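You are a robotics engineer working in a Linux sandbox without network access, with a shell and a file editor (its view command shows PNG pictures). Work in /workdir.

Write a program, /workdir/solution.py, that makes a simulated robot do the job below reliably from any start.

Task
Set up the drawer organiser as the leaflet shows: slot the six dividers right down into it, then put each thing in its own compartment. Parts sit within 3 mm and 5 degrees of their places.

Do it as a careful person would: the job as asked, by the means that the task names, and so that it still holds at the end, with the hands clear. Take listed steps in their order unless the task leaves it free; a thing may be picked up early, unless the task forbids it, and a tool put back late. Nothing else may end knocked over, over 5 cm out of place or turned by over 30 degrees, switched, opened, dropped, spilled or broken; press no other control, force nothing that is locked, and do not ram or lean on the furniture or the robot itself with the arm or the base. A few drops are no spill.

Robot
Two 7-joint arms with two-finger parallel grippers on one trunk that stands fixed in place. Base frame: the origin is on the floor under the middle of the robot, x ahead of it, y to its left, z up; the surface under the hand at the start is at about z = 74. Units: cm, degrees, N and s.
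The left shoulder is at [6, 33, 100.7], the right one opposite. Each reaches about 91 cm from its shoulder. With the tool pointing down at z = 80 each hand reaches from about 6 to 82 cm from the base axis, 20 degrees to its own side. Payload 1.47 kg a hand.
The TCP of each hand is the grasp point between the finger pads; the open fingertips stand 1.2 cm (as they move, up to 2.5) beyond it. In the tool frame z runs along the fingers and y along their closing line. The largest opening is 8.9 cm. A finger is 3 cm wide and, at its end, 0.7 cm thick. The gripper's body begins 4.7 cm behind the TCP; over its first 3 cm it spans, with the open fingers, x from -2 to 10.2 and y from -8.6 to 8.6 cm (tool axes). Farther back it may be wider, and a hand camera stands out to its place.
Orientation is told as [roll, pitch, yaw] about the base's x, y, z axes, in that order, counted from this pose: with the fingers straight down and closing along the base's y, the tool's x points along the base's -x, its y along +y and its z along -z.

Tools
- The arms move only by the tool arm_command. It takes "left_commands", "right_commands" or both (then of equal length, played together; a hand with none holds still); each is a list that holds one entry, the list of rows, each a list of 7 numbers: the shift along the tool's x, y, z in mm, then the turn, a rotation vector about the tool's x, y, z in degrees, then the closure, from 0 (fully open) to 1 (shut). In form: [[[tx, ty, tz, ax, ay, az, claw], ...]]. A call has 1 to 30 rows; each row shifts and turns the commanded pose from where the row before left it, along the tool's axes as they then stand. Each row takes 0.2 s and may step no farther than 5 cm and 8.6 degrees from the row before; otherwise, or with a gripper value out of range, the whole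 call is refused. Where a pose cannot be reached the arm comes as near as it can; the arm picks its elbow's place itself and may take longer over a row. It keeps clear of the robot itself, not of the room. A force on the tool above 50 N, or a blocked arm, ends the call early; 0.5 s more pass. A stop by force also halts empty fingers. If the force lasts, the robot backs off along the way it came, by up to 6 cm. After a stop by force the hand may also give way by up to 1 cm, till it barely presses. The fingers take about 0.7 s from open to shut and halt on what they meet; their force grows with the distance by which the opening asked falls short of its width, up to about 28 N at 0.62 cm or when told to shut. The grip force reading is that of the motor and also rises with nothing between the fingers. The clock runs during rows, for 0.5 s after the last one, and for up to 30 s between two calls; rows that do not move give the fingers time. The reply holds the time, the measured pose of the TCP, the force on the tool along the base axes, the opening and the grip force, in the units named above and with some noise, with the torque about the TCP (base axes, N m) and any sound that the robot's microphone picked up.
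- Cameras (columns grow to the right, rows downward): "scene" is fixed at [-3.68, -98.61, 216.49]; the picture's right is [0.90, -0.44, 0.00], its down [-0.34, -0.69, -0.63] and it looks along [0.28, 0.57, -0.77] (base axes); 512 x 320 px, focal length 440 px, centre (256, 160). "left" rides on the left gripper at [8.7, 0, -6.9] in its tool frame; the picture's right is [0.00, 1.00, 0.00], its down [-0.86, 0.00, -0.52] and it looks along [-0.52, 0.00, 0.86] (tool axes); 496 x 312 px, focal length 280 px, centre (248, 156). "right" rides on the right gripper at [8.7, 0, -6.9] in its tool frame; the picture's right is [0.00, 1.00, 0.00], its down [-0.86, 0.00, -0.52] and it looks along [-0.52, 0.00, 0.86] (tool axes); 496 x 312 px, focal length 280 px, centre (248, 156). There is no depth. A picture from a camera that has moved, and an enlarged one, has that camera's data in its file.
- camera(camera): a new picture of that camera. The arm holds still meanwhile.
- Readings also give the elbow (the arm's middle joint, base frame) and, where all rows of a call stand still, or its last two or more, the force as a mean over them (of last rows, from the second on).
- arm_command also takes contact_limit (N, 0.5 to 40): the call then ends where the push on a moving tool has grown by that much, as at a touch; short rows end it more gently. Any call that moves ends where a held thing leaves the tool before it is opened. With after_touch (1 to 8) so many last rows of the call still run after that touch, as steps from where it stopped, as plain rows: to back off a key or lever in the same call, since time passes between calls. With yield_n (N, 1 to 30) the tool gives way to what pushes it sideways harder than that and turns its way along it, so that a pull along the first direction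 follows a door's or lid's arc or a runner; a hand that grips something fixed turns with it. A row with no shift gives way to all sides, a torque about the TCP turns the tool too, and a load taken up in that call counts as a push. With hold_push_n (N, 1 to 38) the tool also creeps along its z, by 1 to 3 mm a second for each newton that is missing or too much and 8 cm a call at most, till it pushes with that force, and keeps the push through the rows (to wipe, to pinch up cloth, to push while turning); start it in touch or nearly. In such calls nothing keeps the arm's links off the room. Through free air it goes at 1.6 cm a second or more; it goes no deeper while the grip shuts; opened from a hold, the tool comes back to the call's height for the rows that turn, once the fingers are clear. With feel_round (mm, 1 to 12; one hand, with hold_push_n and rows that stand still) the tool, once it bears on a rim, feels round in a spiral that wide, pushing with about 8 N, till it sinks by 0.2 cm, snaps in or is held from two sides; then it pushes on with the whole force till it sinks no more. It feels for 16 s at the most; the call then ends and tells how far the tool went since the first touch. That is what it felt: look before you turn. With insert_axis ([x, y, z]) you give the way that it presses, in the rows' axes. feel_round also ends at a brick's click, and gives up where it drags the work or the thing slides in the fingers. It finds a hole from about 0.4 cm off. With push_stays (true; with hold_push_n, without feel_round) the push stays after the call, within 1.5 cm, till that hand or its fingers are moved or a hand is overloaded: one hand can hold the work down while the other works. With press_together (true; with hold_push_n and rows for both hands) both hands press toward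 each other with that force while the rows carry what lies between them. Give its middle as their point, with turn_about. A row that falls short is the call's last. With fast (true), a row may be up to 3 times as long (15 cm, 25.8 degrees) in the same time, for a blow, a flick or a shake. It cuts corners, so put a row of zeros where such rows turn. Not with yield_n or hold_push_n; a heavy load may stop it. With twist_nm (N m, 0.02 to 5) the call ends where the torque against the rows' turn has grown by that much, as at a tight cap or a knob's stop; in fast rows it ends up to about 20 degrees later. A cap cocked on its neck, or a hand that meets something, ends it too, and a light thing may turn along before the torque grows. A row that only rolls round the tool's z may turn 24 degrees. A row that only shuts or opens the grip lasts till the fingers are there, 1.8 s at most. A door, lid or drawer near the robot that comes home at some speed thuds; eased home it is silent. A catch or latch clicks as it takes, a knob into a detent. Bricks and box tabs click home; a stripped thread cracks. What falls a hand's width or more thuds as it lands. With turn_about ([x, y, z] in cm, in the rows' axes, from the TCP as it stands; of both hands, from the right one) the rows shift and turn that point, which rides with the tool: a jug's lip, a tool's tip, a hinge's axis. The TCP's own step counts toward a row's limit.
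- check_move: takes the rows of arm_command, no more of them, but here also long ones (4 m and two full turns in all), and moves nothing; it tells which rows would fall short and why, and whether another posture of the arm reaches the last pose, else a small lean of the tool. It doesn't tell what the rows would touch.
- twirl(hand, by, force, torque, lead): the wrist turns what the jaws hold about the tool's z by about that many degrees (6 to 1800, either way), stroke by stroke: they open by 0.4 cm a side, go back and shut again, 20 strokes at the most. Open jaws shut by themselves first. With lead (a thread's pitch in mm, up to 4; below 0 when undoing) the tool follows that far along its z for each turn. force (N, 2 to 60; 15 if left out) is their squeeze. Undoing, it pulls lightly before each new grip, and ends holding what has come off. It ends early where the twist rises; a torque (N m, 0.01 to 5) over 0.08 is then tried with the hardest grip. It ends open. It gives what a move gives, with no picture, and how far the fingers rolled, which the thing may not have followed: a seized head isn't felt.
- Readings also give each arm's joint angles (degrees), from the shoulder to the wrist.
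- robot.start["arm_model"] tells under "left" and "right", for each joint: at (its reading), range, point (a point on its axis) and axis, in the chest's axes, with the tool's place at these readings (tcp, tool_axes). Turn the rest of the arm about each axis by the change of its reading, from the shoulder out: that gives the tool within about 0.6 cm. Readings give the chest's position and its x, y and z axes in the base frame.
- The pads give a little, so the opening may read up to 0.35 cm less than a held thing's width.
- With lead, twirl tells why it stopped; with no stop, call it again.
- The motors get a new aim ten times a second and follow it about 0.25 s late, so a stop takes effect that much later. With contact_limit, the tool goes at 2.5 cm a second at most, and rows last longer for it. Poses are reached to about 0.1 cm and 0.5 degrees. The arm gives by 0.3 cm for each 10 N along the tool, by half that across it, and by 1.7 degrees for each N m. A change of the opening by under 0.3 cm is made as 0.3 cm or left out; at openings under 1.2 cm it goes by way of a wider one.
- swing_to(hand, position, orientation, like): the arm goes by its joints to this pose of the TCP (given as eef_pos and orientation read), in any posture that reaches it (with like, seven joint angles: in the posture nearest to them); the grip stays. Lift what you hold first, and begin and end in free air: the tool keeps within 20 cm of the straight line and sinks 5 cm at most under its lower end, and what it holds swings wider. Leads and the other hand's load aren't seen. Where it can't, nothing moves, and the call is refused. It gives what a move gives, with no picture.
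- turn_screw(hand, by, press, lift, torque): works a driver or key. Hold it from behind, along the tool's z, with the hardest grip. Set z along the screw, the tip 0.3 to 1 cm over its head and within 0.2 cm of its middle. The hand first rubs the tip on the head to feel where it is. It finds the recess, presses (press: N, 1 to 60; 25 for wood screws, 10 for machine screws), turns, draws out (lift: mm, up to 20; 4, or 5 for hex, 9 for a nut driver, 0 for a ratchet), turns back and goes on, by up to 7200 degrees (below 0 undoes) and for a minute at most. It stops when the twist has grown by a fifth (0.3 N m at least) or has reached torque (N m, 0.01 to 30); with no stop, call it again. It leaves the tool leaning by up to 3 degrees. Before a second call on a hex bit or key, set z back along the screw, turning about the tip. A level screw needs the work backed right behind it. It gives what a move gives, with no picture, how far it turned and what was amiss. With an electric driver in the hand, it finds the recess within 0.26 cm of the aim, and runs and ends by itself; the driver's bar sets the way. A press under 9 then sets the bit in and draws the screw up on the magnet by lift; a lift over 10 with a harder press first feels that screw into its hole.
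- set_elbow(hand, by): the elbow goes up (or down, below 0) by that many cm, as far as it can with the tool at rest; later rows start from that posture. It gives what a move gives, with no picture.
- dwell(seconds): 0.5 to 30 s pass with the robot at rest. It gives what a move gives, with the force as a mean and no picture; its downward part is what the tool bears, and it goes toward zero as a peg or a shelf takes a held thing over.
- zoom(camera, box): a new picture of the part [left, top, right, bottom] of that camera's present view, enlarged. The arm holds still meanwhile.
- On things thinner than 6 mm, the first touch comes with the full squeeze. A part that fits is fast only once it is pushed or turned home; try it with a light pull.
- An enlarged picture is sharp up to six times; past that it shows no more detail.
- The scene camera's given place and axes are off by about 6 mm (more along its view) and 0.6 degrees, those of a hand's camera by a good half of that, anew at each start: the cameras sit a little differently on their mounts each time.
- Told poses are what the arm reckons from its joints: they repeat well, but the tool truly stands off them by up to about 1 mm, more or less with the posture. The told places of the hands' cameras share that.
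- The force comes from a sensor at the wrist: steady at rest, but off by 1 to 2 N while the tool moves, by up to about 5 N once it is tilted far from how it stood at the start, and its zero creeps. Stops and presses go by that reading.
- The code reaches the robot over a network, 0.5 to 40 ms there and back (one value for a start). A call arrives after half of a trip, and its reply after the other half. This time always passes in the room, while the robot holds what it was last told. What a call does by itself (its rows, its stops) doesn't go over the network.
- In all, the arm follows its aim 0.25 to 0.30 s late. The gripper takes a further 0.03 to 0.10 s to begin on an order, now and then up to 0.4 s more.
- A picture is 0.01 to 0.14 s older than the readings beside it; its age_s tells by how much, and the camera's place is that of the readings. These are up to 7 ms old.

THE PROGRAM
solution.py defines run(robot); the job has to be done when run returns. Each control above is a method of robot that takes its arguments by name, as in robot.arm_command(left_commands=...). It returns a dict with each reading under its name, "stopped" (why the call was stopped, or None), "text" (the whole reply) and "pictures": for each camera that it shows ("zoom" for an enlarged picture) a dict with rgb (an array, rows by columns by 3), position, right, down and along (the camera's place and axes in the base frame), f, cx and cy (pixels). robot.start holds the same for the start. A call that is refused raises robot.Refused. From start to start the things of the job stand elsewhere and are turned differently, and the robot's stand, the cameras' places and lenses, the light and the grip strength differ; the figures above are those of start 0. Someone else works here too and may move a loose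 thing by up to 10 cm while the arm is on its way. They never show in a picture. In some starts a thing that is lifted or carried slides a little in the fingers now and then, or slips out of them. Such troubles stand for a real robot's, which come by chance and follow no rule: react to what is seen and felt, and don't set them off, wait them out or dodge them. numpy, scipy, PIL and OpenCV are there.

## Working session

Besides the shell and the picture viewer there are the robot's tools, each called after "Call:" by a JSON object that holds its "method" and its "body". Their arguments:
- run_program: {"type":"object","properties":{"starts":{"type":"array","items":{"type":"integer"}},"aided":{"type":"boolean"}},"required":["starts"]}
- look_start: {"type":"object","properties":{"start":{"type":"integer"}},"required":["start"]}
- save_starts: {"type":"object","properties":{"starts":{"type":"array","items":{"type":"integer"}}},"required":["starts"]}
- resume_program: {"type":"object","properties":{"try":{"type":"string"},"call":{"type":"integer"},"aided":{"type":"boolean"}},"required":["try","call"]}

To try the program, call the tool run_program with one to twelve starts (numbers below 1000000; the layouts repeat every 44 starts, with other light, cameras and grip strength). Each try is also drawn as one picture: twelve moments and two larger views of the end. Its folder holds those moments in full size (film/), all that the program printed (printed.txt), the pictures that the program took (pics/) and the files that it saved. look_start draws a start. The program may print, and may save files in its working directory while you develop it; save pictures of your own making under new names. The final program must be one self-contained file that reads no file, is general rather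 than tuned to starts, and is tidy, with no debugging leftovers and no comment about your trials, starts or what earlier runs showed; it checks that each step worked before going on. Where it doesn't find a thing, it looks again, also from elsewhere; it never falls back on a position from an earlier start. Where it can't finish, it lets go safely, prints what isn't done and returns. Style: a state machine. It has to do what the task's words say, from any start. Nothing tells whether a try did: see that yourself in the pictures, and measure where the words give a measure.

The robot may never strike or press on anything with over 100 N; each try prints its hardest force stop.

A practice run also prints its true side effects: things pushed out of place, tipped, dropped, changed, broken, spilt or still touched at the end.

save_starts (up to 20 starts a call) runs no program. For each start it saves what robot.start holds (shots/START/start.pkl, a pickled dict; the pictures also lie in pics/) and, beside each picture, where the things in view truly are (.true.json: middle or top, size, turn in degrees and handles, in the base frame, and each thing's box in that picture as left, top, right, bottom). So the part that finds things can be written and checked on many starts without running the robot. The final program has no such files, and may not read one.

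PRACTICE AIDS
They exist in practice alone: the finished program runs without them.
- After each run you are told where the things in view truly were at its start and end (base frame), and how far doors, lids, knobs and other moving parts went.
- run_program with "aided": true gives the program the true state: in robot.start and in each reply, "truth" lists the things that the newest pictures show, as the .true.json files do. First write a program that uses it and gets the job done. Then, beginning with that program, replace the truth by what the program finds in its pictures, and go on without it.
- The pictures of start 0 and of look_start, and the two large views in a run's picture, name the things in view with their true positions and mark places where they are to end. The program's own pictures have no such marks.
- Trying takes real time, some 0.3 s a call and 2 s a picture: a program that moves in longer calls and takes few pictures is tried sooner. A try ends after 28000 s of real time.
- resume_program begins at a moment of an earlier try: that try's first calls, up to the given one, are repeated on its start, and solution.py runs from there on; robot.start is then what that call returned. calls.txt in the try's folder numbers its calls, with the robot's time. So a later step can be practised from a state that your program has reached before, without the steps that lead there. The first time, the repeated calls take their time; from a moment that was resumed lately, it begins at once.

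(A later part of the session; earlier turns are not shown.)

Call:
{"method": "run_program", "body": {"starts": [0,1,2,3,4,5,8,12], "aided": true}}

```text
start 0: the program ran to its end; ended at 2193 s after 1039 calls; force stops 0; side effects: none; picture: runs/010_start0/film.png
truly, at the start (base frame, cm): drawer organiser middle [45.9, 5.0, 75.8], turned -90.0 degrees; long divider middle [49.5, 43.5, 76.0], turned 0.0 degrees; long divider middle [49.5, 40.3, 76.0], turned 0.0 degrees; cross divider middle [49.5, 37.1, 76.0], turned 0.0 degrees; cross divider middle [49.5, 33.9, 76.0], turned 0.0 degrees; cross divider middle [49.5, 30.7, 76.0], turned 0.0 degrees; short divider middle [49.5, 27.5, 76.0], turned 0.0 degrees; memo cube middle [45.2, -27.1, 76.5], turned 46.0 degrees; staple box middle [63.0, -6.7, 76.1], turned -87.0 degrees; paper clip tub middle [36.0, -37.2, 76.4], turned -12.0 degrees; hole punch middle [55.8, -17.7, 76.6], turned 2.0 degrees; address stamp middle [47.7, -37.0, 77.3], turned -68.0 degrees; correction fluid bottle middle [62.4, -1.1, 77.7], turned -57.0 degrees; battery carton middle [37.3, -28.2, 77.0], turned -100.0 degrees; paste pot middle [65.5, 13.6, 77.0], turned -74.0 degrees; block rubber middle [57.4, -36.3, 75.4], turned -113.0 degrees
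truly, at the end (base frame, cm): drawer organiser middle [45.9, 4.6, 75.8], turned -90.0 degrees; long divider middle [43.3, 4.7, 75.9], turned -90.0 degrees; long divider middle [48.6, 4.7, 75.9], turned -90.0 degrees; cross divider middle [45.9, 1.4, 75.9], turned 0.0 degrees; cross divider middle [46.0, 12.7, 75.9], turned 0.0 degrees; cross divider middle [45.9, 7.8, 75.9], turned 0.0 degrees; short divider middle [49.0, -3.3, 75.9], turned 0.0 degrees; memo cube middle [40.0, 15.9, 76.6], turned 90.0 degrees; staple box middle [40.0, 10.3, 76.2], turned -90.0 degrees; paper clip tub middle [39.9, 4.6, 76.5], turned 34.0 degrees; hole punch middle [40.0, -4.2, 76.7], turned 90.0 degrees; address stamp middle [46.2, 15.9, 77.4], turned -92.0 degrees; correction fluid bottle middle [45.9, 10.2, 77.8], turned -57.0 degrees; battery carton middle [45.9, 4.6, 77.1], turned -90.0 degrees; paste pot middle [46.0, -1.0, 77.1], turned -74.0 degrees; block rubber middle [46.0, -6.6, 75.5], turned -89.0 degrees
check: the stamp tin is not in its compartment
pick: the fingers did not close on the stamp tin
pick: the fingers did not close on the stamp tin
pick: the fingers did not close on the stamp tin
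pick: the fingers did not close on the stamp tin
pick: the fingers did not close on the stamp tin
decide: there is no way to grip the stamp tin
place: the right hand did not get to its place
place: the right hand did not get to its place
place: the right hand did not get to its place
place: the right hand did not get to its place
place: the right hand did not get to its place
place: the right hand did not get to its place
place: the right hand did not get to its place
place: the right hand did not get to its place
check: the hole punch is not in its compartment
Not done: stamp tin, washi tape roll

start 1: the program ran to its end; ended at 2575 s after 1346 calls; force stops 0; side effects: none; picture: runs/010_start1/film.png
truly, at the start (base frame, cm): drawer organiser middle [47.7, 16.5, 75.8], turned -91.0 degrees; long divider middle [54.5, 53.5, 76.0], turned 0.0 degrees; long divider middle [54.5, 50.3, 76.0], turned 0.0 degrees; cross divider middle [54.5, 47.1, 76.0], turned 0.0 degrees; cross divider middle [54.5, 43.9, 76.0], turned 0.0 degrees; cross divider middle [54.5, 40.7, 76.0], turned 0.0 degrees; short divider middle [54.5, 37.5, 76.0], turned 0.0 degrees; memo cube middle [53.7, -16.0, 76.5], turned -81.0 degrees; staple box middle [68.0, 3.3, 76.1], turned -87.0 degrees; paper clip tub middle [44.3, -25.2, 76.4], turned -90.0 degrees; hole punch middle [62.8, -6.2, 76.6], turned 0.0 degrees; address stamp middle [54.0, -25.2, 77.3], turned -70.0 degrees; correction fluid bottle middle [68.0, 10.3, 77.7], turned -90.0 degrees; battery carton middle [42.7, -14.3, 77.0], turned 169.0 degrees; paste pot middle [68.0, 24.3, 77.0], turned -90.0 degrees; block rubber middle [63.8, -24.8, 75.4], turned -115.0 degrees
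truly, at the end (base frame, cm): drawer organiser middle [47.8, 16.4, 75.8], turned -91.0 degrees; long divider middle [45.2, 16.5, 75.9], turned -91.0 degrees; long divider middle [50.4, 16.4, 75.9], turned -91.0 degrees; cross divider middle [48.0, 24.4, 75.9], turned -1.0 degrees; cross divider middle [47.8, 19.6, 75.9], turned -1.0 degrees; cross divider middle [47.7, 13.2, 75.9], turned -2.0 degrees; short divider middle [50.7, 8.4, 75.9], turned -2.0 degrees; memo cube middle [42.0, 27.8, 76.6], turned -91.0 degrees; staple box middle [41.9, 22.2, 76.2], turned -91.0 degrees; paper clip tub middle [41.7, 16.6, 76.5], turned -91.0 degrees; hole punch middle [41.5, 7.3, 76.7], turned 89.0 degrees; address stamp middle [48.1, 27.7, 77.4], turned -91.0 degrees; correction fluid bottle middle [47.9, 22.1, 77.8], turned -93.0 degrees; battery carton middle [47.8, 16.3, 77.1], turned -92.0 degrees; paste pot middle [47.7, 10.9, 77.1], turned -92.0 degrees; block rubber middle [47.5, 5.3, 75.5], turned -90.0 degrees
slot: the long divider does not go into its slots
slot: the long divider does not go into its slots
slot: the long divider does not go into its slots
slot: the long divider does not go into its slots
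check: the stamp tin is not in its compartment
decide: there is no way to grip the stamp tin
decide: there is no way to grip the stamp tin
pick: the fingers did not close on the washi tape roll
place: the right hand did not get to its place
place: the right hand did not get to its place
place: the right hand did not get to its place
place: the right hand did not get to its place
place: the right hand did not get to its place
place: the right hand did not get to its place
place: the right hand did not get to its place
place: the right hand did not get to its place
check: the hole punch is not in its compartment
Not done: stamp tin, rubber band tub, hole punch

start 2: the program did not end by itself; ended at 31898 s after 15715 calls; force stops 0; side effects: none; picture: runs/010_start2/film.png
truly, at the start (base frame, cm): drawer organiser middle [52.0, 4.4, 75.8], turned -90.0 degrees; long divider middle [59.5, 38.5, 76.0], turned 0.0 degrees; long divider middle [59.5, 35.3, 76.0], turned 0.0 degrees; cross divider middle [59.5, 32.1, 76.0], turned 0.0 degrees; cross divider middle [59.5, 28.9, 76.0], turned 0.0 degrees; cross divider middle [59.5, 25.7, 76.0], turned 0.0 degrees; short divider middle [59.5, 22.5, 76.0], turned 0.0 degrees; memo cube middle [58.7, -31.0, 76.5], turned -81.0 degrees; staple box middle [73.0, -11.7, 76.1], turned -87.0 degrees; paper clip tub middle [49.3, -40.2, 76.4], turned -90.0 degrees; hole punch middle [67.8, -21.2, 76.6], turned 0.0 degrees; address stamp middle [59.0, -40.2, 77.3], turned -70.0 degrees; correction fluid bottle middle [73.0, -4.7, 77.7], turned -90.0 degrees; battery carton middle [49.0, -31.0, 77.0], turned -102.0 degrees; paste pot middle [73.0, 9.3, 77.0], turned -90.0 degrees; block rubber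 middle [66.1, -41.1, 75.4], turned -56.0 degrees
truly, at the end (base frame, cm): drawer organiser middle [52.1, 4.2, 75.8], turned -89.0 degrees; long divider middle [49.5, 4.1, 75.9], turned -89.0 degrees; long divider middle [54.7, 4.2, 75.9], turned -89.0 degrees; cross divider middle [52.1, 7.4, 75.9], turned 1.0 degrees; cross divider middle [52.2, 1.0, 75.9], turned 1.0 degrees; cross divider middle [52.1, 12.2, 75.9], turned 1.0 degrees; short divider middle [55.3, -3.8, 75.9], turned 1.0 degrees; staple box middle [46.0, 9.7, 76.2], turned -89.0 degrees; paper clip tub middle [46.1, 4.1, 76.5], turned -89.0 degrees; hole punch middle [46.2, -4.8, 76.7], turned 91.0 degrees; address stamp middle [58.6, -40.2, 77.3], turned -70.0 degrees; correction fluid bottle middle [52.0, 9.8, 77.8], turned -90.0 degrees; battery carton middle [52.2, 4.1, 77.1], turned -89.0 degrees; paste pot middle [52.2, -1.4, 77.1], turned -90.0 degrees; block rubber middle [52.3, -7.1, 75.5], turned -90.0 degrees; washi tape roll middle [58.0, 15.4, 76.0], turned -59.0 degrees

inspect: the right hand did not get to its place
inspect: the right hand did not get to its place
inspect: the right hand did not get to its place
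inspect: the right hand did not get to its place
inspect: the right hand did not get to its place
inspect: the right hand did not get to its place
inspect: the right hand did not get to its place
inspect: the right hand did not get to its place
inspect: the right hand did not get to its place
inspect: the right hand did not get to its place
inspect: the right hand did not get to its place
inspect: the right hand did not get to its place
inspect: the right hand did not get to its place
inspect: the right hand did not get to its place
inspect: the right hand did not get to its place
inspect: the right hand did not get to its place
inspect: the right hand did not get to its place
inspect: the right hand did not get to its place
inspect: the right hand did not get to its place
inspect: the right hand did not get to its place
inspect: the right hand did not get to its place
inspect: the right hand did not get to its place
inspect: the right hand did not get to its place
inspect: the right hand did not get to its place
inspect: the right hand did not get to its place
inspect: the right hand did not get to its place
inspect: the right hand did not get to its place
inspect: the right hand did not get to its place
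inspect: the right hand did not get to its place
inspect: the right hand did not get to its place
inspect: the right hand did not get to its place
inspect: the right hand did not get to its place
inspect: the right hand did not get to its place
inspect: the right hand did not get to its place
inspect: the right hand did not get to its place
inspect: the right hand did not get to its place
inspect: the right hand did not get to its place
inspect: the right hand did not get to its place
inspect: the right hand did not get to its place
inspect: the right hand did not get to its place
inspect: the right hand did not get to its place
inspect: the right hand did not get to its place
inspect: the right hand did not get to its place
inspect: the right hand did not get to its place
inspect: the right hand did not get to its place
inspect: the right hand did not get to its place
inspect: the right hand did not get to its place
inspect: the right hand did not get to its place
inspect: the right hand did not get to its place
inspect: the right hand did not get to its place
inspect: the right hand did not get to its place

start 3: the program ran to its end; ended at 1019 s after 543 calls; force stops 0; side effects: none; picture: runs/010_start3/film.png
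truly, at the start (base frame, cm): drawer organiser middle [52.8, 7.8, 75.8], turned -87.0 degrees; long divider middle [59.5, 43.5, 76.0], turned 0.0 degrees; long divider middle [59.5, 40.3, 76.0], turned 0.0 degrees; cross divider middle [59.5, 37.1, 76.0], turned 0.0 degrees; cross divider middle [59.5, 33.9, 76.0], turned 0.0 degrees; cross divider middle [59.5, 30.7, 76.0], turned 0.0 degrees; short divider middle [59.5, 27.5, 76.0], turned 0.0 degrees; memo cube middle [58.7, -26.0, 76.5], turned -81.0 degrees; staple box middle [73.0, -6.7, 76.1], turned -87.0 degrees; paper clip tub middle [49.3, -35.2, 76.4], turned -90.0 degrees; hole punch middle [67.8, -16.2, 76.6], turned 0.0 degrees; address stamp middle [59.0, -35.2, 77.3], turned -70.0 degrees; correction fluid bottle middle [73.0, 0.3, 77.7], turned -90.0 degrees; battery carton middle [49.0, -26.0, 77.0], turned -102.0 degrees; paste pot middle [75.8, 14.9, 77.0], turned -146.0 degrees; block rubber middle [68.8, -34.8, 75.4], turned -115.0 degrees
truly, at the end (base frame, cm): drawer organiser middle [52.8, 7.7, 75.8], turned -87.0 degrees; long divider middle [50.2, 7.6, 75.9], turned -87.0 degrees; long divider middle [55.4, 7.8, 75.9], turned -87.0 degrees; cross divider middle [52.7, 10.8, 75.9], turned 3.0 degrees; cross divider middle [53.0, 4.4, 75.9], turned 3.0 degrees; cross divider middle [52.4, 15.7, 75.9], turned 3.0 degrees; short divider middle [56.3, -0.2, 75.9], turned 3.0 degrees; memo cube middle [46.3, 18.6, 76.6], turned -87.0 degrees; staple box middle [46.5, 12.9, 76.2], turned -87.0 degrees; paper clip tub middle [46.9, 7.3, 76.5], turned -27.0 degrees; hole punch middle [47.4, -1.4, 76.7], turned 92.0 degrees; address stamp middle [52.3, 18.9, 77.4], turned -88.0 degrees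; correction fluid bottle middle [52.5, 13.3, 77.8], turned -89.0 degrees; battery carton middle [52.9, 7.7, 77.1], turned -87.0 degrees; paste pot middle [53.2, 2.1, 77.1], turned -159.0 degrees; block rubber middle [53.4, -3.5, 75.5], turned -86.0 degrees
All parts are in their places.

start 4: the program ran to its end; ended at 1636 s after 842 calls; force stops 0; side effects: none; picture: runs/010_start4/film.png
truly, at the start (base frame, cm): drawer organiser middle [48.9, 18.0, 75.8], turned -91.0 degrees; long divider middle [54.8, 53.7, 76.0], turned 0.0 degrees; long divider middle [54.8, 50.5, 76.0], turned 0.0 degrees; cross divider middle [54.8, 47.3, 76.0], turned 0.0 degrees; cross divider middle [54.9, 44.1, 76.0], turned 0.0 degrees; cross divider middle [54.9, 40.9, 76.0], turned 0.0 degrees; short divider middle [54.9, 37.7, 76.0], turned 0.0 degrees; memo cube middle [57.0, -16.9, 76.5], turned -82.0 degrees; staple box middle [68.0, 3.3, 76.1], turned -87.0 degrees; paper clip tub middle [44.3, -25.2, 76.4], turned -90.0 degrees; hole punch middle [62.8, -6.2, 76.6], turned 0.0 degrees; address stamp middle [56.3, -26.8, 77.3], turned -159.0 degrees; correction fluid bottle middle [69.6, 9.2, 77.7], turned -162.0 degrees; battery carton middle [44.0, -16.0, 77.0], turned -102.0 degrees; paste pot middle [68.0, 24.3, 77.0], turned -90.0 degrees; block rubber middle [63.8, -24.8, 75.4], turned -115.0 degrees
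truly, at the end (base frame, cm): drawer organiser middle [49.1, 17.3, 75.8], turned -91.0 degrees; long divider middle [46.5, 17.4, 75.9], turned -91.0 degrees; long divider middle [51.7, 17.3, 75.9], turned -91.0 degrees; cross divider middle [49.0, 14.1, 75.9], turned -1.0 degrees; cross divider middle [49.2, 20.5, 75.9], turned -1.0 degrees; cross divider middle [49.2, 25.3, 75.9], turned -1.0 degrees; short divider middle [52.0, 9.2, 75.9], turned -1.0 degrees; memo cube middle [43.3, 28.6, 76.6], turned -91.0 degrees; staple box middle [43.2, 23.0, 76.2], turned -92.0 degrees; paper clip tub middle [43.0, 17.4, 76.5], turned -46.0 degrees; hole punch middle [42.8, 8.2, 76.7], turned 88.0 degrees; address stamp middle [49.3, 28.5, 77.4], turned -91.0 degrees; correction fluid bottle middle [49.2, 23.0, 77.8], turned -148.0 degrees; battery carton middle [49.1, 17.3, 77.1], turned -92.0 degrees; paste pot middle [48.9, 11.7, 77.1], turned -92.0 degrees; block rubber middle [48.8, 6.2, 75.5], turned -91.0 degrees
place: the right hand did not get to its place
check: the hole punch is not in its compartment
place: the right hand was stopped: stopped in row 12 (right hand): the force on the tool changed by as much as was asked; the commanded pose now lies on the row's line, as far along as the tool got
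pick: the hole punch is not where it was
place: the hole punch is not to be seen in the fingers
Not done: hole punch

start 5: the program did not end by itself; ended at 32289 s after 15051 calls; force stops 0; side effects: none; picture: runs/010_start5/film.png
truly, at the start (base frame, cm): drawer organiser middle [47.3, 13.1, 75.8], turned -88.0 degrees; long divider middle [54.5, 48.5, 76.0], turned 0.0 degrees; long divider middle [54.5, 45.3, 76.0], turned 0.0 degrees; cross divider middle [54.5, 42.1, 76.0], turned 0.0 degrees; cross divider middle [54.5, 38.9, 76.0], turned 0.0 degrees; cross divider middle [54.5, 35.7, 76.0], turned 0.0 degrees; short divider middle [54.5, 32.5, 76.0], turned 0.0 degrees; memo cube middle [55.5, -21.5, 76.5], turned 129.0 degrees; staple box middle [68.0, -1.7, 76.1], turned -87.0 degrees; paper clip tub middle [44.3, -30.2, 76.4], turned -90.0 degrees; hole punch middle [62.8, -11.2, 76.6], turned 0.0 degrees; address stamp middle [54.0, -30.2, 77.3], turned -70.0 degrees; correction fluid bottle middle [68.0, 5.3, 77.7], turned -90.0 degrees; battery carton middle [44.0, -21.0, 77.0], turned -102.0 degrees; paste pot middle [68.0, 19.3, 77.0], turned -90.0 degrees; block rubber middle [63.8, -29.8, 75.4], turned -115.0 degrees
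truly, at the end (base frame, cm): drawer organiser middle [47.4, 13.1, 75.8], turned -88.0 degrees; long divider middle [44.8, 13.0, 75.9], turned -88.0 degrees; long divider middle [50.0, 13.2, 75.9], turned -88.0 degrees; cross divider middle [47.3, 16.3, 75.9], turned 2.0 degrees; cross divider middle [47.5, 9.9, 75.9], turned 2.0 degrees; cross divider middle [47.1, 21.0, 75.9], turned 2.0 degrees; short divider middle [50.7, 5.2, 75.9], turned 2.0 degrees; memo cube middle [41.1, 24.1, 76.6], turned -178.0 degrees; staple box middle [41.2, 18.6, 76.2], turned -87.0 degrees; paper clip tub middle [41.4, 12.9, 76.5], turned -88.0 degrees; hole punch middle [41.7, 3.9, 76.7], turned 92.0 degrees; address stamp middle [47.1, 24.2, 77.4], turned -88.0 degrees; correction fluid bottle middle [47.1, 18.8, 77.8], turned -88.0 degrees; battery carton middle [47.3, 13.1, 77.1], turned -88.0 degrees; paste pot middle [47.6, 7.5, 77.1], turned -104.0 degrees; block rubber middle [47.8, 1.9, 75.5], turned -89.0 degrees

inspect: the right hand did not get to its place
inspect: the right hand did not get to its place
inspect: the right hand did not get to its place
inspect: the right hand did not get to its place
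inspect: the right hand did not get to its place
inspect: the right hand did not get to its place
inspect: the right hand did not get to its place
inspect: the right hand did not get to its place
inspect: the right hand did not get to its place
inspect: the right hand did not get to its place
inspect: the right hand did not get to its place
inspect: the right hand did not get to its place
inspect: the right hand did not get to its place
inspect: the right hand did not get to its place
inspect: the right hand did not get to its place
inspect: the right hand did not get to its place
inspect: the right hand did not get to its place
inspect: the right hand did not get to its place
inspect: the right hand did not get to its place
inspect: the right hand did not get to its place
inspect: the right hand did not get to its place
inspect: the right hand did not get to its place
inspect: the right hand did not get to its place
inspect: the right hand did not get to its place
inspect: the right hand did not get to its place
inspect: the right hand did not get to its place
inspect: the right hand did not get to its place
inspect: the right hand did not get to its place
inspect: the right hand did not get to its place
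inspect: the right hand did not get to its place
inspect: the right hand did not get to its place
inspect: the right hand did not get to its place
inspect: the right hand did not get to its place
inspect: the right hand did not get to its place
inspect: the right hand did not get to its place
inspect: the right hand did not get to its place
inspect: the right hand did not get to its place
inspect: the right hand did not get to its place
inspect: the right hand did not get to its place
inspect: the right hand did not get to its place
inspect: the right hand did not get to its place
inspect: the right hand did not get to its place
inspect: the right hand did not get to its place
inspect: the right hand did not get to its place
inspect: the right hand did not get to its place
inspect: the right hand did not get to its place
inspect: the right hand did not get to its place
inspect: the right hand did not get to its place
inspect: the right hand did not get to its place
inspect: the right hand did not get to its place
inspect: the right hand did not get to its place

start 8: the program ran to its end; ended at 1333 s after 685 calls; force stops 0; side effects: none; picture: runs/010_start8/film.png
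truly, at the start (base frame, cm): drawer organiser middle [54.9, 13.4, 75.8], turned -91.0 degrees; long divider middle [59.5, 48.5, 76.0], turned 0.0 degrees; long divider middle [59.5, 45.3, 76.0], turned 0.0 degrees; cross divider middle [59.5, 42.1, 76.0], turned 0.0 degrees; cross divider middle [59.5, 38.9, 76.0], turned 0.0 degrees; cross divider middle [59.5, 35.7, 76.0], turned 0.0 degrees; short divider middle [59.5, 32.5, 76.0], turned 0.0 degrees; memo cube middle [54.5, -20.6, 76.5], turned 154.0 degrees; staple box middle [73.0, -1.7, 76.1], turned -87.0 degrees; paper clip tub middle [46.5, -30.7, 76.4], turned -90.0 degrees; hole punch middle [65.0, -11.7, 76.6], turned 0.0 degrees; address stamp middle [56.2, -30.7, 77.3], turned -70.0 degrees; correction fluid bottle middle [73.0, 5.3, 77.7], turned -90.0 degrees; battery carton middle [46.2, -21.5, 77.0], turned -102.0 degrees; paste pot middle [73.0, 19.3, 77.0], turned -90.0 degrees; block rubber middle [66.0, -30.3, 75.4], turned -115.0 degrees
truly, at the end (base frame, cm): drawer organiser middle [54.9, 13.4, 75.8], turned -91.0 degrees; long divider middle [52.3, 13.5, 75.9], turned -91.0 degrees; long divider middle [57.5, 13.4, 75.9], turned -91.0 degrees; cross divider middle [55.0, 16.6, 75.9], turned -1.0 degrees; cross divider middle [54.9, 10.2, 75.9], turned -1.0 degrees; cross divider middle [55.1, 21.4, 75.9], turned -1.0 degrees; short divider middle [57.9, 5.3, 75.9], turned -1.0 degrees; memo cube middle [49.1, 24.8, 76.6], turned 178.0 degrees; staple box middle [49.1, 19.1, 76.2], turned -90.0 degrees; paper clip tub middle [48.9, 13.6, 76.5], turned -43.0 degrees; hole punch middle [48.8, 4.7, 76.7], turned 89.0 degrees; address stamp middle [55.2, 24.6, 77.4], turned 89.0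 degrees; correction fluid bottle middle [55.1, 18.9, 77.8], turned -93.0 degrees; battery carton middle [54.9, 13.5, 77.1], turned -91.0 degrees; paste pot middle [54.9, 7.8, 77.1], turned -91.0 degrees; block rubber middle [54.7, 2.3, 75.5], turned -91.0 degrees
place: the left hand was stopped: stopped in row 6 (left hand): the held thing left the tool; the commanded pose is now the measured one
place: the right hand did not get to its place
place: the right hand was stopped: stopped in row 5 (right hand): the force on the tool changed by as much as was asked; the commanded pose now lies on the row's line, as far along as the tool got
All parts are in their places.

start 12: the program ran to its end; ended at 1573 s after 804 calls; force stops 0; side effects: none; picture: runs/010_start12/film.png
truly, at the start (base frame, cm): drawer organiser middle [54.3, -4.0, 75.8], turned -83.0 degrees; long divider middle [58.2, 33.9, 76.0], turned 0.0 degrees; long divider middle [58.2, 30.7, 76.0], turned 0.0 degrees; cross divider middle [58.2, 27.5, 76.0], turned 0.0 degrees; cross divider middle [58.2, 24.3, 76.0], turned 0.0 degrees; cross divider middle [58.3, 21.1, 76.0], turned 0.0 degrees; short divider middle [58.3, 17.9, 76.0], turned 0.0 degrees; memo cube middle [57.5, -37.5, 76.5], turned 89.0 degrees; staple box middle [71.6, -15.1, 76.1], turned 78.0 degrees; paper clip tub middle [48.6, -46.3, 76.4], turned -95.0 degrees; hole punch middle [68.8, -29.1, 76.6], turned -5.0 degrees; address stamp middle [58.2, -47.2, 77.3], turned -75.0 degrees; correction fluid bottle middle [73.0, -9.7, 77.7], turned -90.0 degrees; battery carton middle [48.9, -34.4, 77.0], turned 28.0 degrees; paste pot middle [73.0, 4.3, 77.0], turned -90.0 degrees; block rubber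 middle [66.5, -46.6, 75.4], turned -30.0 degrees
truly, at the end (base frame, cm): drawer organiser middle [54.4, -4.1, 75.8], turned -83.0 degrees; long divider middle [51.9, -4.4, 75.9], turned -83.0 degrees; long divider middle [57.0, -3.8, 75.9], turned -83.0 degrees; cross divider middle [54.0, -1.0, 75.9], turned 7.0 degrees; cross divider middle [53.5, 3.8, 75.9], turned 7.0 degrees; cross divider middle [54.8, -7.3, 75.9], turned 7.0 degrees; short divider middle [58.5, -11.7, 75.9], turned 7.0 degrees; memo cube middle [47.1, 6.2, 76.6], turned 97.0 degrees; staple box middle [47.8, 0.7, 76.2], turned 97.0 degrees; paper clip tub middle [48.5, -4.8, 76.5], turned -74.0 degrees; hole punch middle [49.6, -14.0, 76.7], turned 97.0 degrees; address stamp middle [53.0, 7.0, 77.4], turned -83.0 degrees; correction fluid bottle middle [53.8, 1.4, 77.8], turned -82.0 degrees; battery carton middle [54.5, -4.1, 77.1], turned 97.0 degrees; paste pot middle [55.1, -9.7, 77.1], turned -98.0 degrees; block rubber middle [55.9, -15.3, 75.5], turned -82.0 degrees
place: the right hand was stopped: stopped in row 6 (right hand): the force on the tool changed by as much as was asked; the commanded pose now lies on the row's line, as far along as the tool got
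place: the right hand was stopped: stopped in row 8 (right hand): the force on the tool changed by as much as was asked; the commanded pose now lies on the row's line, as far along as the tool got
place: the right hand was stopped: stopped in row 8 (right hand): the force on the tool changed by as much as was asked; the commanded pose now lies on the row's line, as far along as the tool got
place: the right hand was stopped: stopped in row 8 (right hand): the force on the tool changed by as much as was asked; the commanded pose now lies on the row's line, as far along as the tool got
pick: the rubber band tub is not where it was
Not done: hole punch
```

```bash
cd /workdir && du -sh runs/010_*; for s in 0 1 2 3 4 5 8 12; do echo "--- $s"; grep -E "checked" runs/010_start$s/log.txt | sed -E 's/^c[0-9]+ //; s/checked //; s/ 0.00\|-?0.0 -?0.0//; s/ yaw.*//' | cut -c1-110; done
```

```text
114M	runs/010_start0
153M	runs/010_start1
88M	runs/010_start12
829M	runs/010_start2
63M	runs/010_start3
90M	runs/010_start4
723M	runs/010_start5
69M	runs/010_start8
--- 0
f80 stamp tin right  <-0.05 0.07 -0.24> tool [0.05 -0.07] 0.50 260 
f311 drawing pin box left  <0.03 -0.03 0.07> tool [-0.03 0.03] 0.76 574 
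f318 twine spool right  <0.12 0.07 0.00> tool [0.00 0.14] 0.72 293 
f325 rubber band tub right  <-0.05 -0.02 -0.00|0.0 0.0 0.00> tool [-0.04 -0.05] 0.76 275 
f332 block rubber right  <0.10 0.08 -0.00|0.0 0.0 0.48> tool [0.10 0.08] 0.83 130 TRUE-[0.02 -0.01 0.00]
f339 paste pot left  <0.07 0.02 -0.00> tool [-0.05 0.05] 0.65 278 TRUE-[-0.04 0.00 0.00]
f346 battery carton left  <-0.03 -0.02 -0.13> tool [0.03 0.02] 0.92 270 TRUE-[-0.06 0.01 0.00]
f353 address stamp right  <-0.06 0.19 -1.64> tool [-0.18 -0.07] 0.83 333 TRUE-[-0.01 0.03 0.00]
f360 correction fluid bottle left  <0.00 -0.05 0.00> tool [0.04 0.03] 0.86 167 TRUE-[0.05 0.01 0.00]
f367 staple box left  <0.04 0.01 -0.06> tool [-0.04 -0.01] 0.73 574 TRUE-[0.06 -0.02 0.00]
f374 paper clip tub right  <-0.02 -0.04 -0.00> tool [0.02 -0.04] 0.82 270 TRUE-[0.02 -0.01 0.00]
f381 memo cube right  <-0.11 0.03 -0.00|0.0 0.0 0.05> tool [-0.11 0.03] 0.81 290 TRUE-[-0.07 -0.12 0.00]
f388 hole punch right  <0.59 0.15 -0.00|0.0 0.0 0.15> tool [0.59 0.16] 0.88 115 TRUE-[-0.07 0.03 0.00]
f390 hole punch right  <0.48 0.49 -0.00|0.0 0.0 0.04> tool [-0.49 0.47] 0.58 231 TRUE-[-0.41 0.05 0.00]
f392 hole punch right  <0.38 0.10 0.10> tool [-0.10 0.38] 0.49 183 TRUE-[-0.04 -0.05 0.00]
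f404 hole punch left  <-0.05 0.13 -0.00|0.0 0.0 0.28> tool [0.05 -0.13] 0.94 108 TRUE-[-0.08 -0.07 0.00]
--- 1
f244 stamp tin left  <0.06 0.13 -2.40> tool [-0.06 -0.13] 0.45 260 
f300 washi tape roll left  <-0.09 0.04 -0.00> tool [-0.08 -0.05] 0.70 357 
f307 drawing pin box left  <0.00 0.03 -0.00|0.0 0.0 -0.21> tool [-0.00 -0.03] 0.87 574 
f314 twine spool right  <0.09 0.00 -0.00> tool [0.04 0.08] 0.71 306 
f422 block rubber right  <-0.01 -0.02 1.20> tool [-0.01 -0.02] 0.86 130 TRUE-[0.07 0.02 0.00]
f429 paste pot left  <-0.04 0.13 -0.00> tool [-0.11 -0.07] 0.58 281 TRUE-[-0.03 -0.04 0.00]
f436 battery carton right  <0.14 0.01 -0.25> tool [0.14 0.01] 0.96 266 TRUE-[0.06 0.02 0.00]
f443 address stamp right  <-0.08 0.05 -0.02> tool [-0.08 -0.05] 0.82 342 TRUE-[0.08 -0.05 0.00]
f450 correction fluid bottle left  <-0.03 0.04 -0.00|0.0 0.0 -0.00> tool [-0.04 -0.04] 0.81 169 TRUE-[-0.02 -0
f457 staple box left  <-0.02 0.05 -0.00|0.0 0.0 0.45> tool [0.02 -0.05] 0.83 574 TRUE-[0.03 -0.09 0.00]
f464 paper clip tub right  <-0.02 -0.02 -0.00> tool [0.02 -0.02] 0.81 280 TRUE-[0.02 -0.03 0.00]
f471 memo cube left  <0.01 0.01 0.21> tool [-0.01 0.01] 0.89 290 TRUE-[-0.02 -0.10 0.00]
f478 hole punch right  <0.59 0.08 0.16> tool [0.59 0.08] 0.92 115 TRUE-[-0.05 0.06 0.00]
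f480 hole punch right  <0.44 0.06 -0.00> tool [-0.06 0.44] 0.52 237 TRUE-[-0.05 -0.10 0.00]
f482 hole punch right  <0.52 0.32 0.07> tool [-0.32 0.52] 0.63 239 TRUE-[-0.30 -0.04 0.00]
f484 hole punch right  <0.52 0.07 0.07> tool [-0.07 0.52] 0.52 237 TRUE-[-0.04 -0.05 0.00]
f486 hole punch right  <0.52 0.07 0.08> tool [-0.07 0.52] 0.55 238 TRUE-[-0.02 -0.03 0.00]
f488 hole punch right  <0.53 0.48 0.00> tool [-0.48 0.53] 0.42 238 TRUE-[-0.47 -0.03 0.00]
f500 hole punch right  <0.59 0.03 0.03> tool [0.59 0.03] 0.92 115 TRUE-[-0.03 0.04 0.00]
f502 hole punch right  <0.52 0.25 -0.10> tool [-0.25 0.52] 0.63 240 TRUE-[-0.23 -0.01 0.00]
--- 2
f80 stamp tin left BAY <-0.15 0.29 0.20> tool [0.29 0.15] 0.66 250 
f87 stamp tin right  <-0.06 0.08 -2.04> tool [0.06 -0.08] 0.52 260 
f94 washi tape roll right  <0.04 0.05 -0.00> tool [-0.01 0.06] 0.70 352 
f101 drawing pin box left  <0.03 -0.04 0.56> tool [-0.03 0.04] 0.78 574 
f108 twine spool right  <-0.02 0.09 0.00> tool [-0.09 0.01] 0.74 292 
f115 rubber band tub right  <-0.03 0.10 0.00> tool [-0.07 0.07] 0.76 269 
f122 block rubber right  <-0.01 0.06 -0.34> tool [0.01 -0.06] 0.94 130 TRUE-[-0.10 -0.01 0.00]
f129 paste pot left  <-0.00 0.01 0.00> tool [-0.01 -0.01] 0.62 277 TRUE-[-0.03 0.08 0.00]
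f136 battery carton right  <0.05 0.04 0.24> tool [0.05 0.04] 0.97 290 TRUE-[-0.02 0.06 0.00]
f209 correction fluid bottle right  <-0.01 -0.05 -0.00> tool [0.04 -0.04] 0.82 163 TRUE-[-0.06 0.06 0.00]
f216 staple box right  <-0.07 0.03 0.17> tool [0.07 -0.03] 0.87 574 TRUE-[-0.02 -0.02 0.00]
f223 paper clip tub right  <-0.01 -0.02 -0.00|0.0 0.0 0.00> tool [0.02 -0.01] 0.80 263 TRUE-[-0.03 0.01 0.00]
f302 hole punch right  <0.09 0.07 0.35> tool [0.09 0.07] 0.90 109 TRUE-[-0.15 0.10 0.00]
--- 3
f84 stamp tin left  <-0.08 -0.06 0.76> tool [0.08 0.06] 0.68 260 
f91 washi tape roll right  <-0.06 0.05 -0.00> tool [-0.07 -0.02] 0.67 359 
f98 drawing pin box left  <-0.08 -0.01 -0.33> tool [0.08 0.01] 0.73 574 
f105 twine spool left  <0.07 0.05 -0.00> tool [-0.08 0.02] 0.78 317 
f112 rubber band tub right  <-0.12 0.01 -0.00> tool [-0.09 -0.08] 0.73 280 
f119 block rubber right  <0.01 -0.02 1.59> tool [0.01 -0.02] 0.96 130 TRUE-[0.00 -0.03 0.00]
f126 paste pot left  <-0.01 0.05 -0.00> tool [-0.04 -0.04] 0.64 289 TRUE-[0.07 -0.02 0.00]
f133 battery carton right  <-0.00 0.05 1.11> tool [-0.00 0.05] 0.75 285 TRUE-[-0.02 0.01 0.00]
f140 address stamp right  <-0.05 0.05 -0.27> tool [-0.05 -0.05] 0.83 333 TRUE-[0.04 -0.08 0.00]
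f147 correction fluid bottle left  <-0.05 -0.09 0.00> tool [0.10 0.00] 0.80 174 TRUE-[0.05 -0.03 0.00]
f154 staple box right  <-0.05 -0.02 0.44> tool [0.05 0.02] 0.76 574 TRUE-[0.04 -0.07 0.00]
f161 paper clip tub right  <0.04 0.05 0.00> tool [0.01 0.06] 0.75 278 TRUE-[-0.02 -0.01 0.00]
f168 memo cube right  <-0.04 0.03 -0.05> tool [-0.03 -0.04] 0.96 290 TRUE-[0.01 -0.03 0.00]
f175 hole punch right  <0.10 0.01 -0.27> tool [0.10 0.01] 0.62 110 TRUE-[0.09 0.11 0.00]
--- 4
f84 stamp tin left  <0.14 -0.02 0.83> tool [-0.14 0.02] 0.50 260 
f91 washi tape roll right BAY <0.06 0.03 0.00> tool [-0.07 -0.01] 0.72 353 
f98 washi tape roll left  <-0.02 0.00 -0.00> tool [-0.00 -0.02] 0.73 354 
f105 drawing pin box left  <0.05 -0.00 -0.26> tool [-0.05 0.00] 0.79 574 
f112 twine spool right  <-0.02 0.04 0.00> tool [-0.05 0.01] 0.77 292 
f119 rubber band tub left  <0.01 -0.10 0.00> tool [0.07 0.08] 0.81 268 
f126 block rubber right  <-0.05 -0.02 -0.08> tool [-0.05 -0.02] 0.91 130 TRUE-[0.03 0.10 0.00]
f133 paste pot left  <0.02 0.00 0.00> tool [-0.01 0.02] 0.67 265 TRUE-[0.03 0.08 0.00]
f150 battery carton right  <-0.02 0.01 -0.18> tool [-0.02 0.01] 0.86 290 TRUE-[0.06 0.11 0.00]
f157 address stamp right BAY <0.07 -0.04 1.14> tool [-0.07 0.04] 0.77 350 TRUE-[0.06 0.00 0.00]
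f164 address stamp left  <-0.01 0.01 -0.18> tool [-0.01 -0.01] 0.84 333 TRUE-[0.01 0.03 0.00]
f171 correction fluid bottle left  <-0.11 -0.39 -0.00> tool [0.41 -0.01] 0.89 174 TRUE-[0.08 0.04 0.00]
f178 correction fluid bottle left  <-0.17 -0.17 0.00> tool [0.23 0.06] 0.86 169 TRUE-[0.04 -0.05 0.00]
f185 correction fluid bottle left  <-0.08 -0.02 -0.00> tool [0.08 -0.00] 0.86 166 TRUE-[-0.01 0.03 0.00]
f192 staple box left  <0.02 -0.05 -0.31> tool [-0.02 0.05] 0.74 574 TRUE-[0.09 0.01 0.00]
f199 paper clip tub right  <0.07 -0.04 -0.00> tool [0.08 0.00] 0.88 264 TRUE-[0.13 0.04 0.00]
f206 memo cube left  <0.01 -0.02 -0.00|0.0 0.0 -0.16> tool [0.02 0.01] 0.90 290 TRUE-[0.04 0.08 0.00]
f213 hole punch right  <0.48 0.00 -0.04> tool [0.48 0.00] 0.77 137 TRUE-[-0.01 0.16 0.00]
f215 hole punch right  <0.35 0.04 -0.00|0.0 0.0 -0.22> tool [-0.04 0.35] 0.56 182 TRUE-[-0.04 0.03 0.00]
f217 hole punch right  <0.36 0.03 -0.21> tool [-0.03 0.36] 0.59 182 TRUE-[-0.06 0.03 0.00]
f219 hole punch right  <0.34 0.53 -0.06> tool [-0.53 0.34] 0.44 228 TRUE-[-0.54 0.06 0.00]
f248 hole punch right  <0.50 -0.14 -0.00|0.0 0.0 -0.28> tool [0.50 -0.13] 0.61 113 TRUE-[0.10 0.12 0.00]
--- 5
f84 stamp tin left  <-0.22 0.05 1.25> tool [0.22 -0.05] 0.51 244 
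f86 stamp tin left  <-0.17 0.04 1.16> tool [0.03 0.17] 0.58 251 
f93 washi tape roll right  <0.02 0.03 -0.00> tool [-0.02 0.03] 0.62 361 TRUE-[-0.08 -0.01 0.00]
f100 drawing pin box left  <0.02 0.06 0.43> tool [-0.02 -0.06] 0.79 574 
f107 twine spool right  <-0.09 0.08 -0.00> tool [-0.12 -0.04] 0.72 314 
f114 rubber band tub right  <0.01 0.07 0.00> tool [-0.04 0.06] 0.80 281 
f121 block rubber right  <-0.02 -0.00 -1.02> tool [-0.02 -0.00] 0.93 130 TRUE-[0.09 -0.07 0.00]
f128 paste pot left  <0.04 0.05 -0.00|0.0 0.0 -0.00> tool [-0.06 0.02] 0.59 274 TRUE-[0.04 0.09 0.00]
f135 battery carton right  <0.01 -0.06 0.10> tool [0.01 -0.06] 0.92 230 TRUE-[-0.01 0.03 0.00]
f142 address stamp right  <0.04 0.04 0.15> tool [-0.04 0.04] 0.85 337 TRUE-[0.05 0.00 0.00]
f149 correction fluid bottle left  <-0.11 -0.09 -0.00> tool [0.14 -0.05] 0.87 166 TRUE-[0.03 0.08 0.00]
f156 staple box right  <-0.06 0.11 0.81> tool [0.06 -0.11] 0.74 574 TRUE-[0.04 0.11 0.00]
f163 paper clip tub right  <-0.02 0.04 -0.00|0.0 0.0 0.00> tool [-0.04 -0.02] 0.77 281 TRUE-[-0.05 0.05 0.00]
f170 memo cube right  <0.00 0.04 -0.15> tool [0.00 0.04] 0.95 290 TRUE-[0.04 0.07 0.00]
f177 hole punch right  <0.23 0.13 -0.13> tool [0.23 0.13] 0.91 111 TRUE-[-0.10 0.03 0.00]
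f179 hole punch right  <-0.65 0.36 -0.25> tool [-0.36 -0.65] 0.63 241 TRUE-[-0.33 -0.82 0.00]
f181 hole punch right  <-0.65 0.36 -0.00|0.0 0.0 -0.28> tool [-0.35 -0.65] 0.64 241 TRUE-[-0.32 -0.80 0.00]
f183 hole punch right  <-0.65 -0.30 -0.00|0.0 0.0 -0.20> tool [0.30 -0.65] 0.45 192 TRUE-[0.31 -0.79 0.00]
--- 8
f80 stamp tin left  <-0.17 0.01 -0.03> tool [0.17 -0.02] 0.60 260 
f87 washi tape roll right BAY <-0.02 -0.00 0.00> tool [0.02 -0.00] 0.62 357 
f111 washi tape roll left  <0.00 0.20 0.00> tool [-0.20 0.00] 0.65 351 
f118 drawing pin box left  <0.01 0.03 -0.01> tool [-0.01 -0.03] 0.94 574 
f125 twine spool right  <-0.04 0.10 -0.00> tool [-0.10 0.02] 0.69 311 
f132 rubber band tub left  <0.04 0.05 -0.00> tool [-0.05 0.04] 0.68 269 
f139 block rubber right  <-0.08 -0.01 -0.00> tool [-0.08 -0.01] 0.89 130 TRUE-[-0.06 0.04 0.00]
f146 paste pot left  <0.07 0.05 0.00> tool [-0.07 0.05] 0.63 257 TRUE-[0.05 0.05 0.00]
f163 battery carton right  <-0.00 -0.05 -0.02> tool [-0.00 -0.05] 0.88 290 TRUE-[-0.05 0.05 0.00]
f170 address stamp right BAY <0.00 0.12 -0.12> tool [-0.10 -0.06] 0.67 334 TRUE-[-0.04 0.01 0.00]
f177 address stamp left  <0.05 0.05 0.16> tool [-0.05 0.05] 0.83 331 TRUE-[-0.06 0.04 0.00]
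f184 correction fluid bottle left  <0.11 -0.00 0.00> tool [-0.03 0.11] 0.80 162 TRUE-[0.02 -0.03 0.00]
f191 staple box right  <0.01 -0.07 0.95> tool [-0.01 0.07] 0.82 574 TRUE-[-0.00 0.00 0.00]
f198 paper clip tub right  <-0.03 -0.03 0.00> tool [-0.01 -0.04] 0.76 281 TRUE-[-0.09 -0.02 0.00]
f205 memo cube left  <-0.01 -0.03 -0.37> tool [0.03 -0.01] 0.89 290 TRUE-[-0.05 0.05 0.00]
f218 hole punch right  <0.08 -0.07 -0.05> tool [0.08 -0.07] 0.59 110 TRUE-[0.03 0.03 0.00]
--- 12
f156 stamp tin right BAY <-0.31 -0.07 1.87> tool [0.07 -0.31] 0.51 220 
f163 stamp tin right  <0.08 0.14 -1.83> tool [-0.08 -0.14] 0.60 260 
f170 washi tape roll right  <0.02 0.07 -0.00> tool [-0.07 0.02] 0.60 359 TRUE-[-0.07 0.03 0.00]
f177 drawing pin box left  <0.05 -0.02 -0.81> tool [-0.05 0.01] 0.78 574 
f184 twine spool right  <0.04 0.13 0.00> tool [-0.11 0.08] 0.71 309 
f203 rubber band tub right  <0.02 -0.02 0.00> tool [0.02 -0.00] 0.79 280 
f210 block rubber right  <0.04 0.05 0.39> tool [-0.04 -0.05] 0.94 130 TRUE-[-0.06 -0.02 0.00]
f217 paste pot left  <-0.05 -0.03 -0.00> tool [0.06 -0.01] 0.61 277 TRUE-[-0.01 -0.06 0.00]
f224 battery carton right  <0.06 0.08 -0.20> tool [0.06 0.08] 0.90 269 TRUE-[-0.06 0.10 0.00]
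f231 address stamp right  <-0.01 -0.04 -0.00|0.0 0.0 -0.34> tool [0.04 -0.01] 0.84 335 TRUE-[-0.07 0.07 0.00]
f238 correction fluid bottle right  <0.03 0.07 -0.00|0.0 0.0 -0.00> tool [-0.04 0.06] 0.82 169 TRUE-[-0.08 0.0
f245 staple box right  <-0.02 -0.00 -0.00|0.0 0.0 -0.20> tool [0.02 0.00] 0.74 574 TRUE-[0.01 0.05 0.00]
f252 paper clip tub right  <-0.02 0.06 -0.00> tool [-0.06 -0.02] 0.76 280 TRUE-[-0.12 0.04 0.00]
f259 memo cube right  <0.03 0.03 0.12> tool [-0.03 0.03] 0.97 290 TRUE-[-0.07 0.03 0.00]
f266 hole punch right  <0.54 0.09 -0.00|0.0 0.0 0.10> tool [0.54 0.09] 0.91 116 TRUE-[-0.15 0.10 0.00]
f268 hole punch right  <0.40 0.29 -0.04> tool [-0.29 0.40] 0.64 236 TRUE-[-0.33 -0.13 0.00]
f270 hole punch right  <0.49 0.00 -0.24> tool [0.00 0.49] 0.58 191 TRUE-[-0.04 0.12 0.00]
f272 hole punch right  <0.48 0.30 -0.08> tool [-0.30 0.48] 0.65 235 TRUE-[-0.34 0.06 0.00]
f274 hole punch right  <0.47 0.04 -0.09> tool [-0.04 0.47] 0.54 190 TRUE-[-0.09 0.08 0.00]
f276 hole punch right  <0.48 0.02 -0.29> tool [-0.02 0.48] 0.58 190 TRUE-[-0.07 0.08 0.00]
f278 hole punch right  <0.38 0.33 -0.11> tool [-0.32 0.38] 0.63 239 TRUE-[-0.35 -0.05 0.00]
f280 hole punch right  <0.48 0.07 0.38> tool [-0.08 0.48] 0.55 235 TRUE-[-0.13 0.09 0.00]
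```

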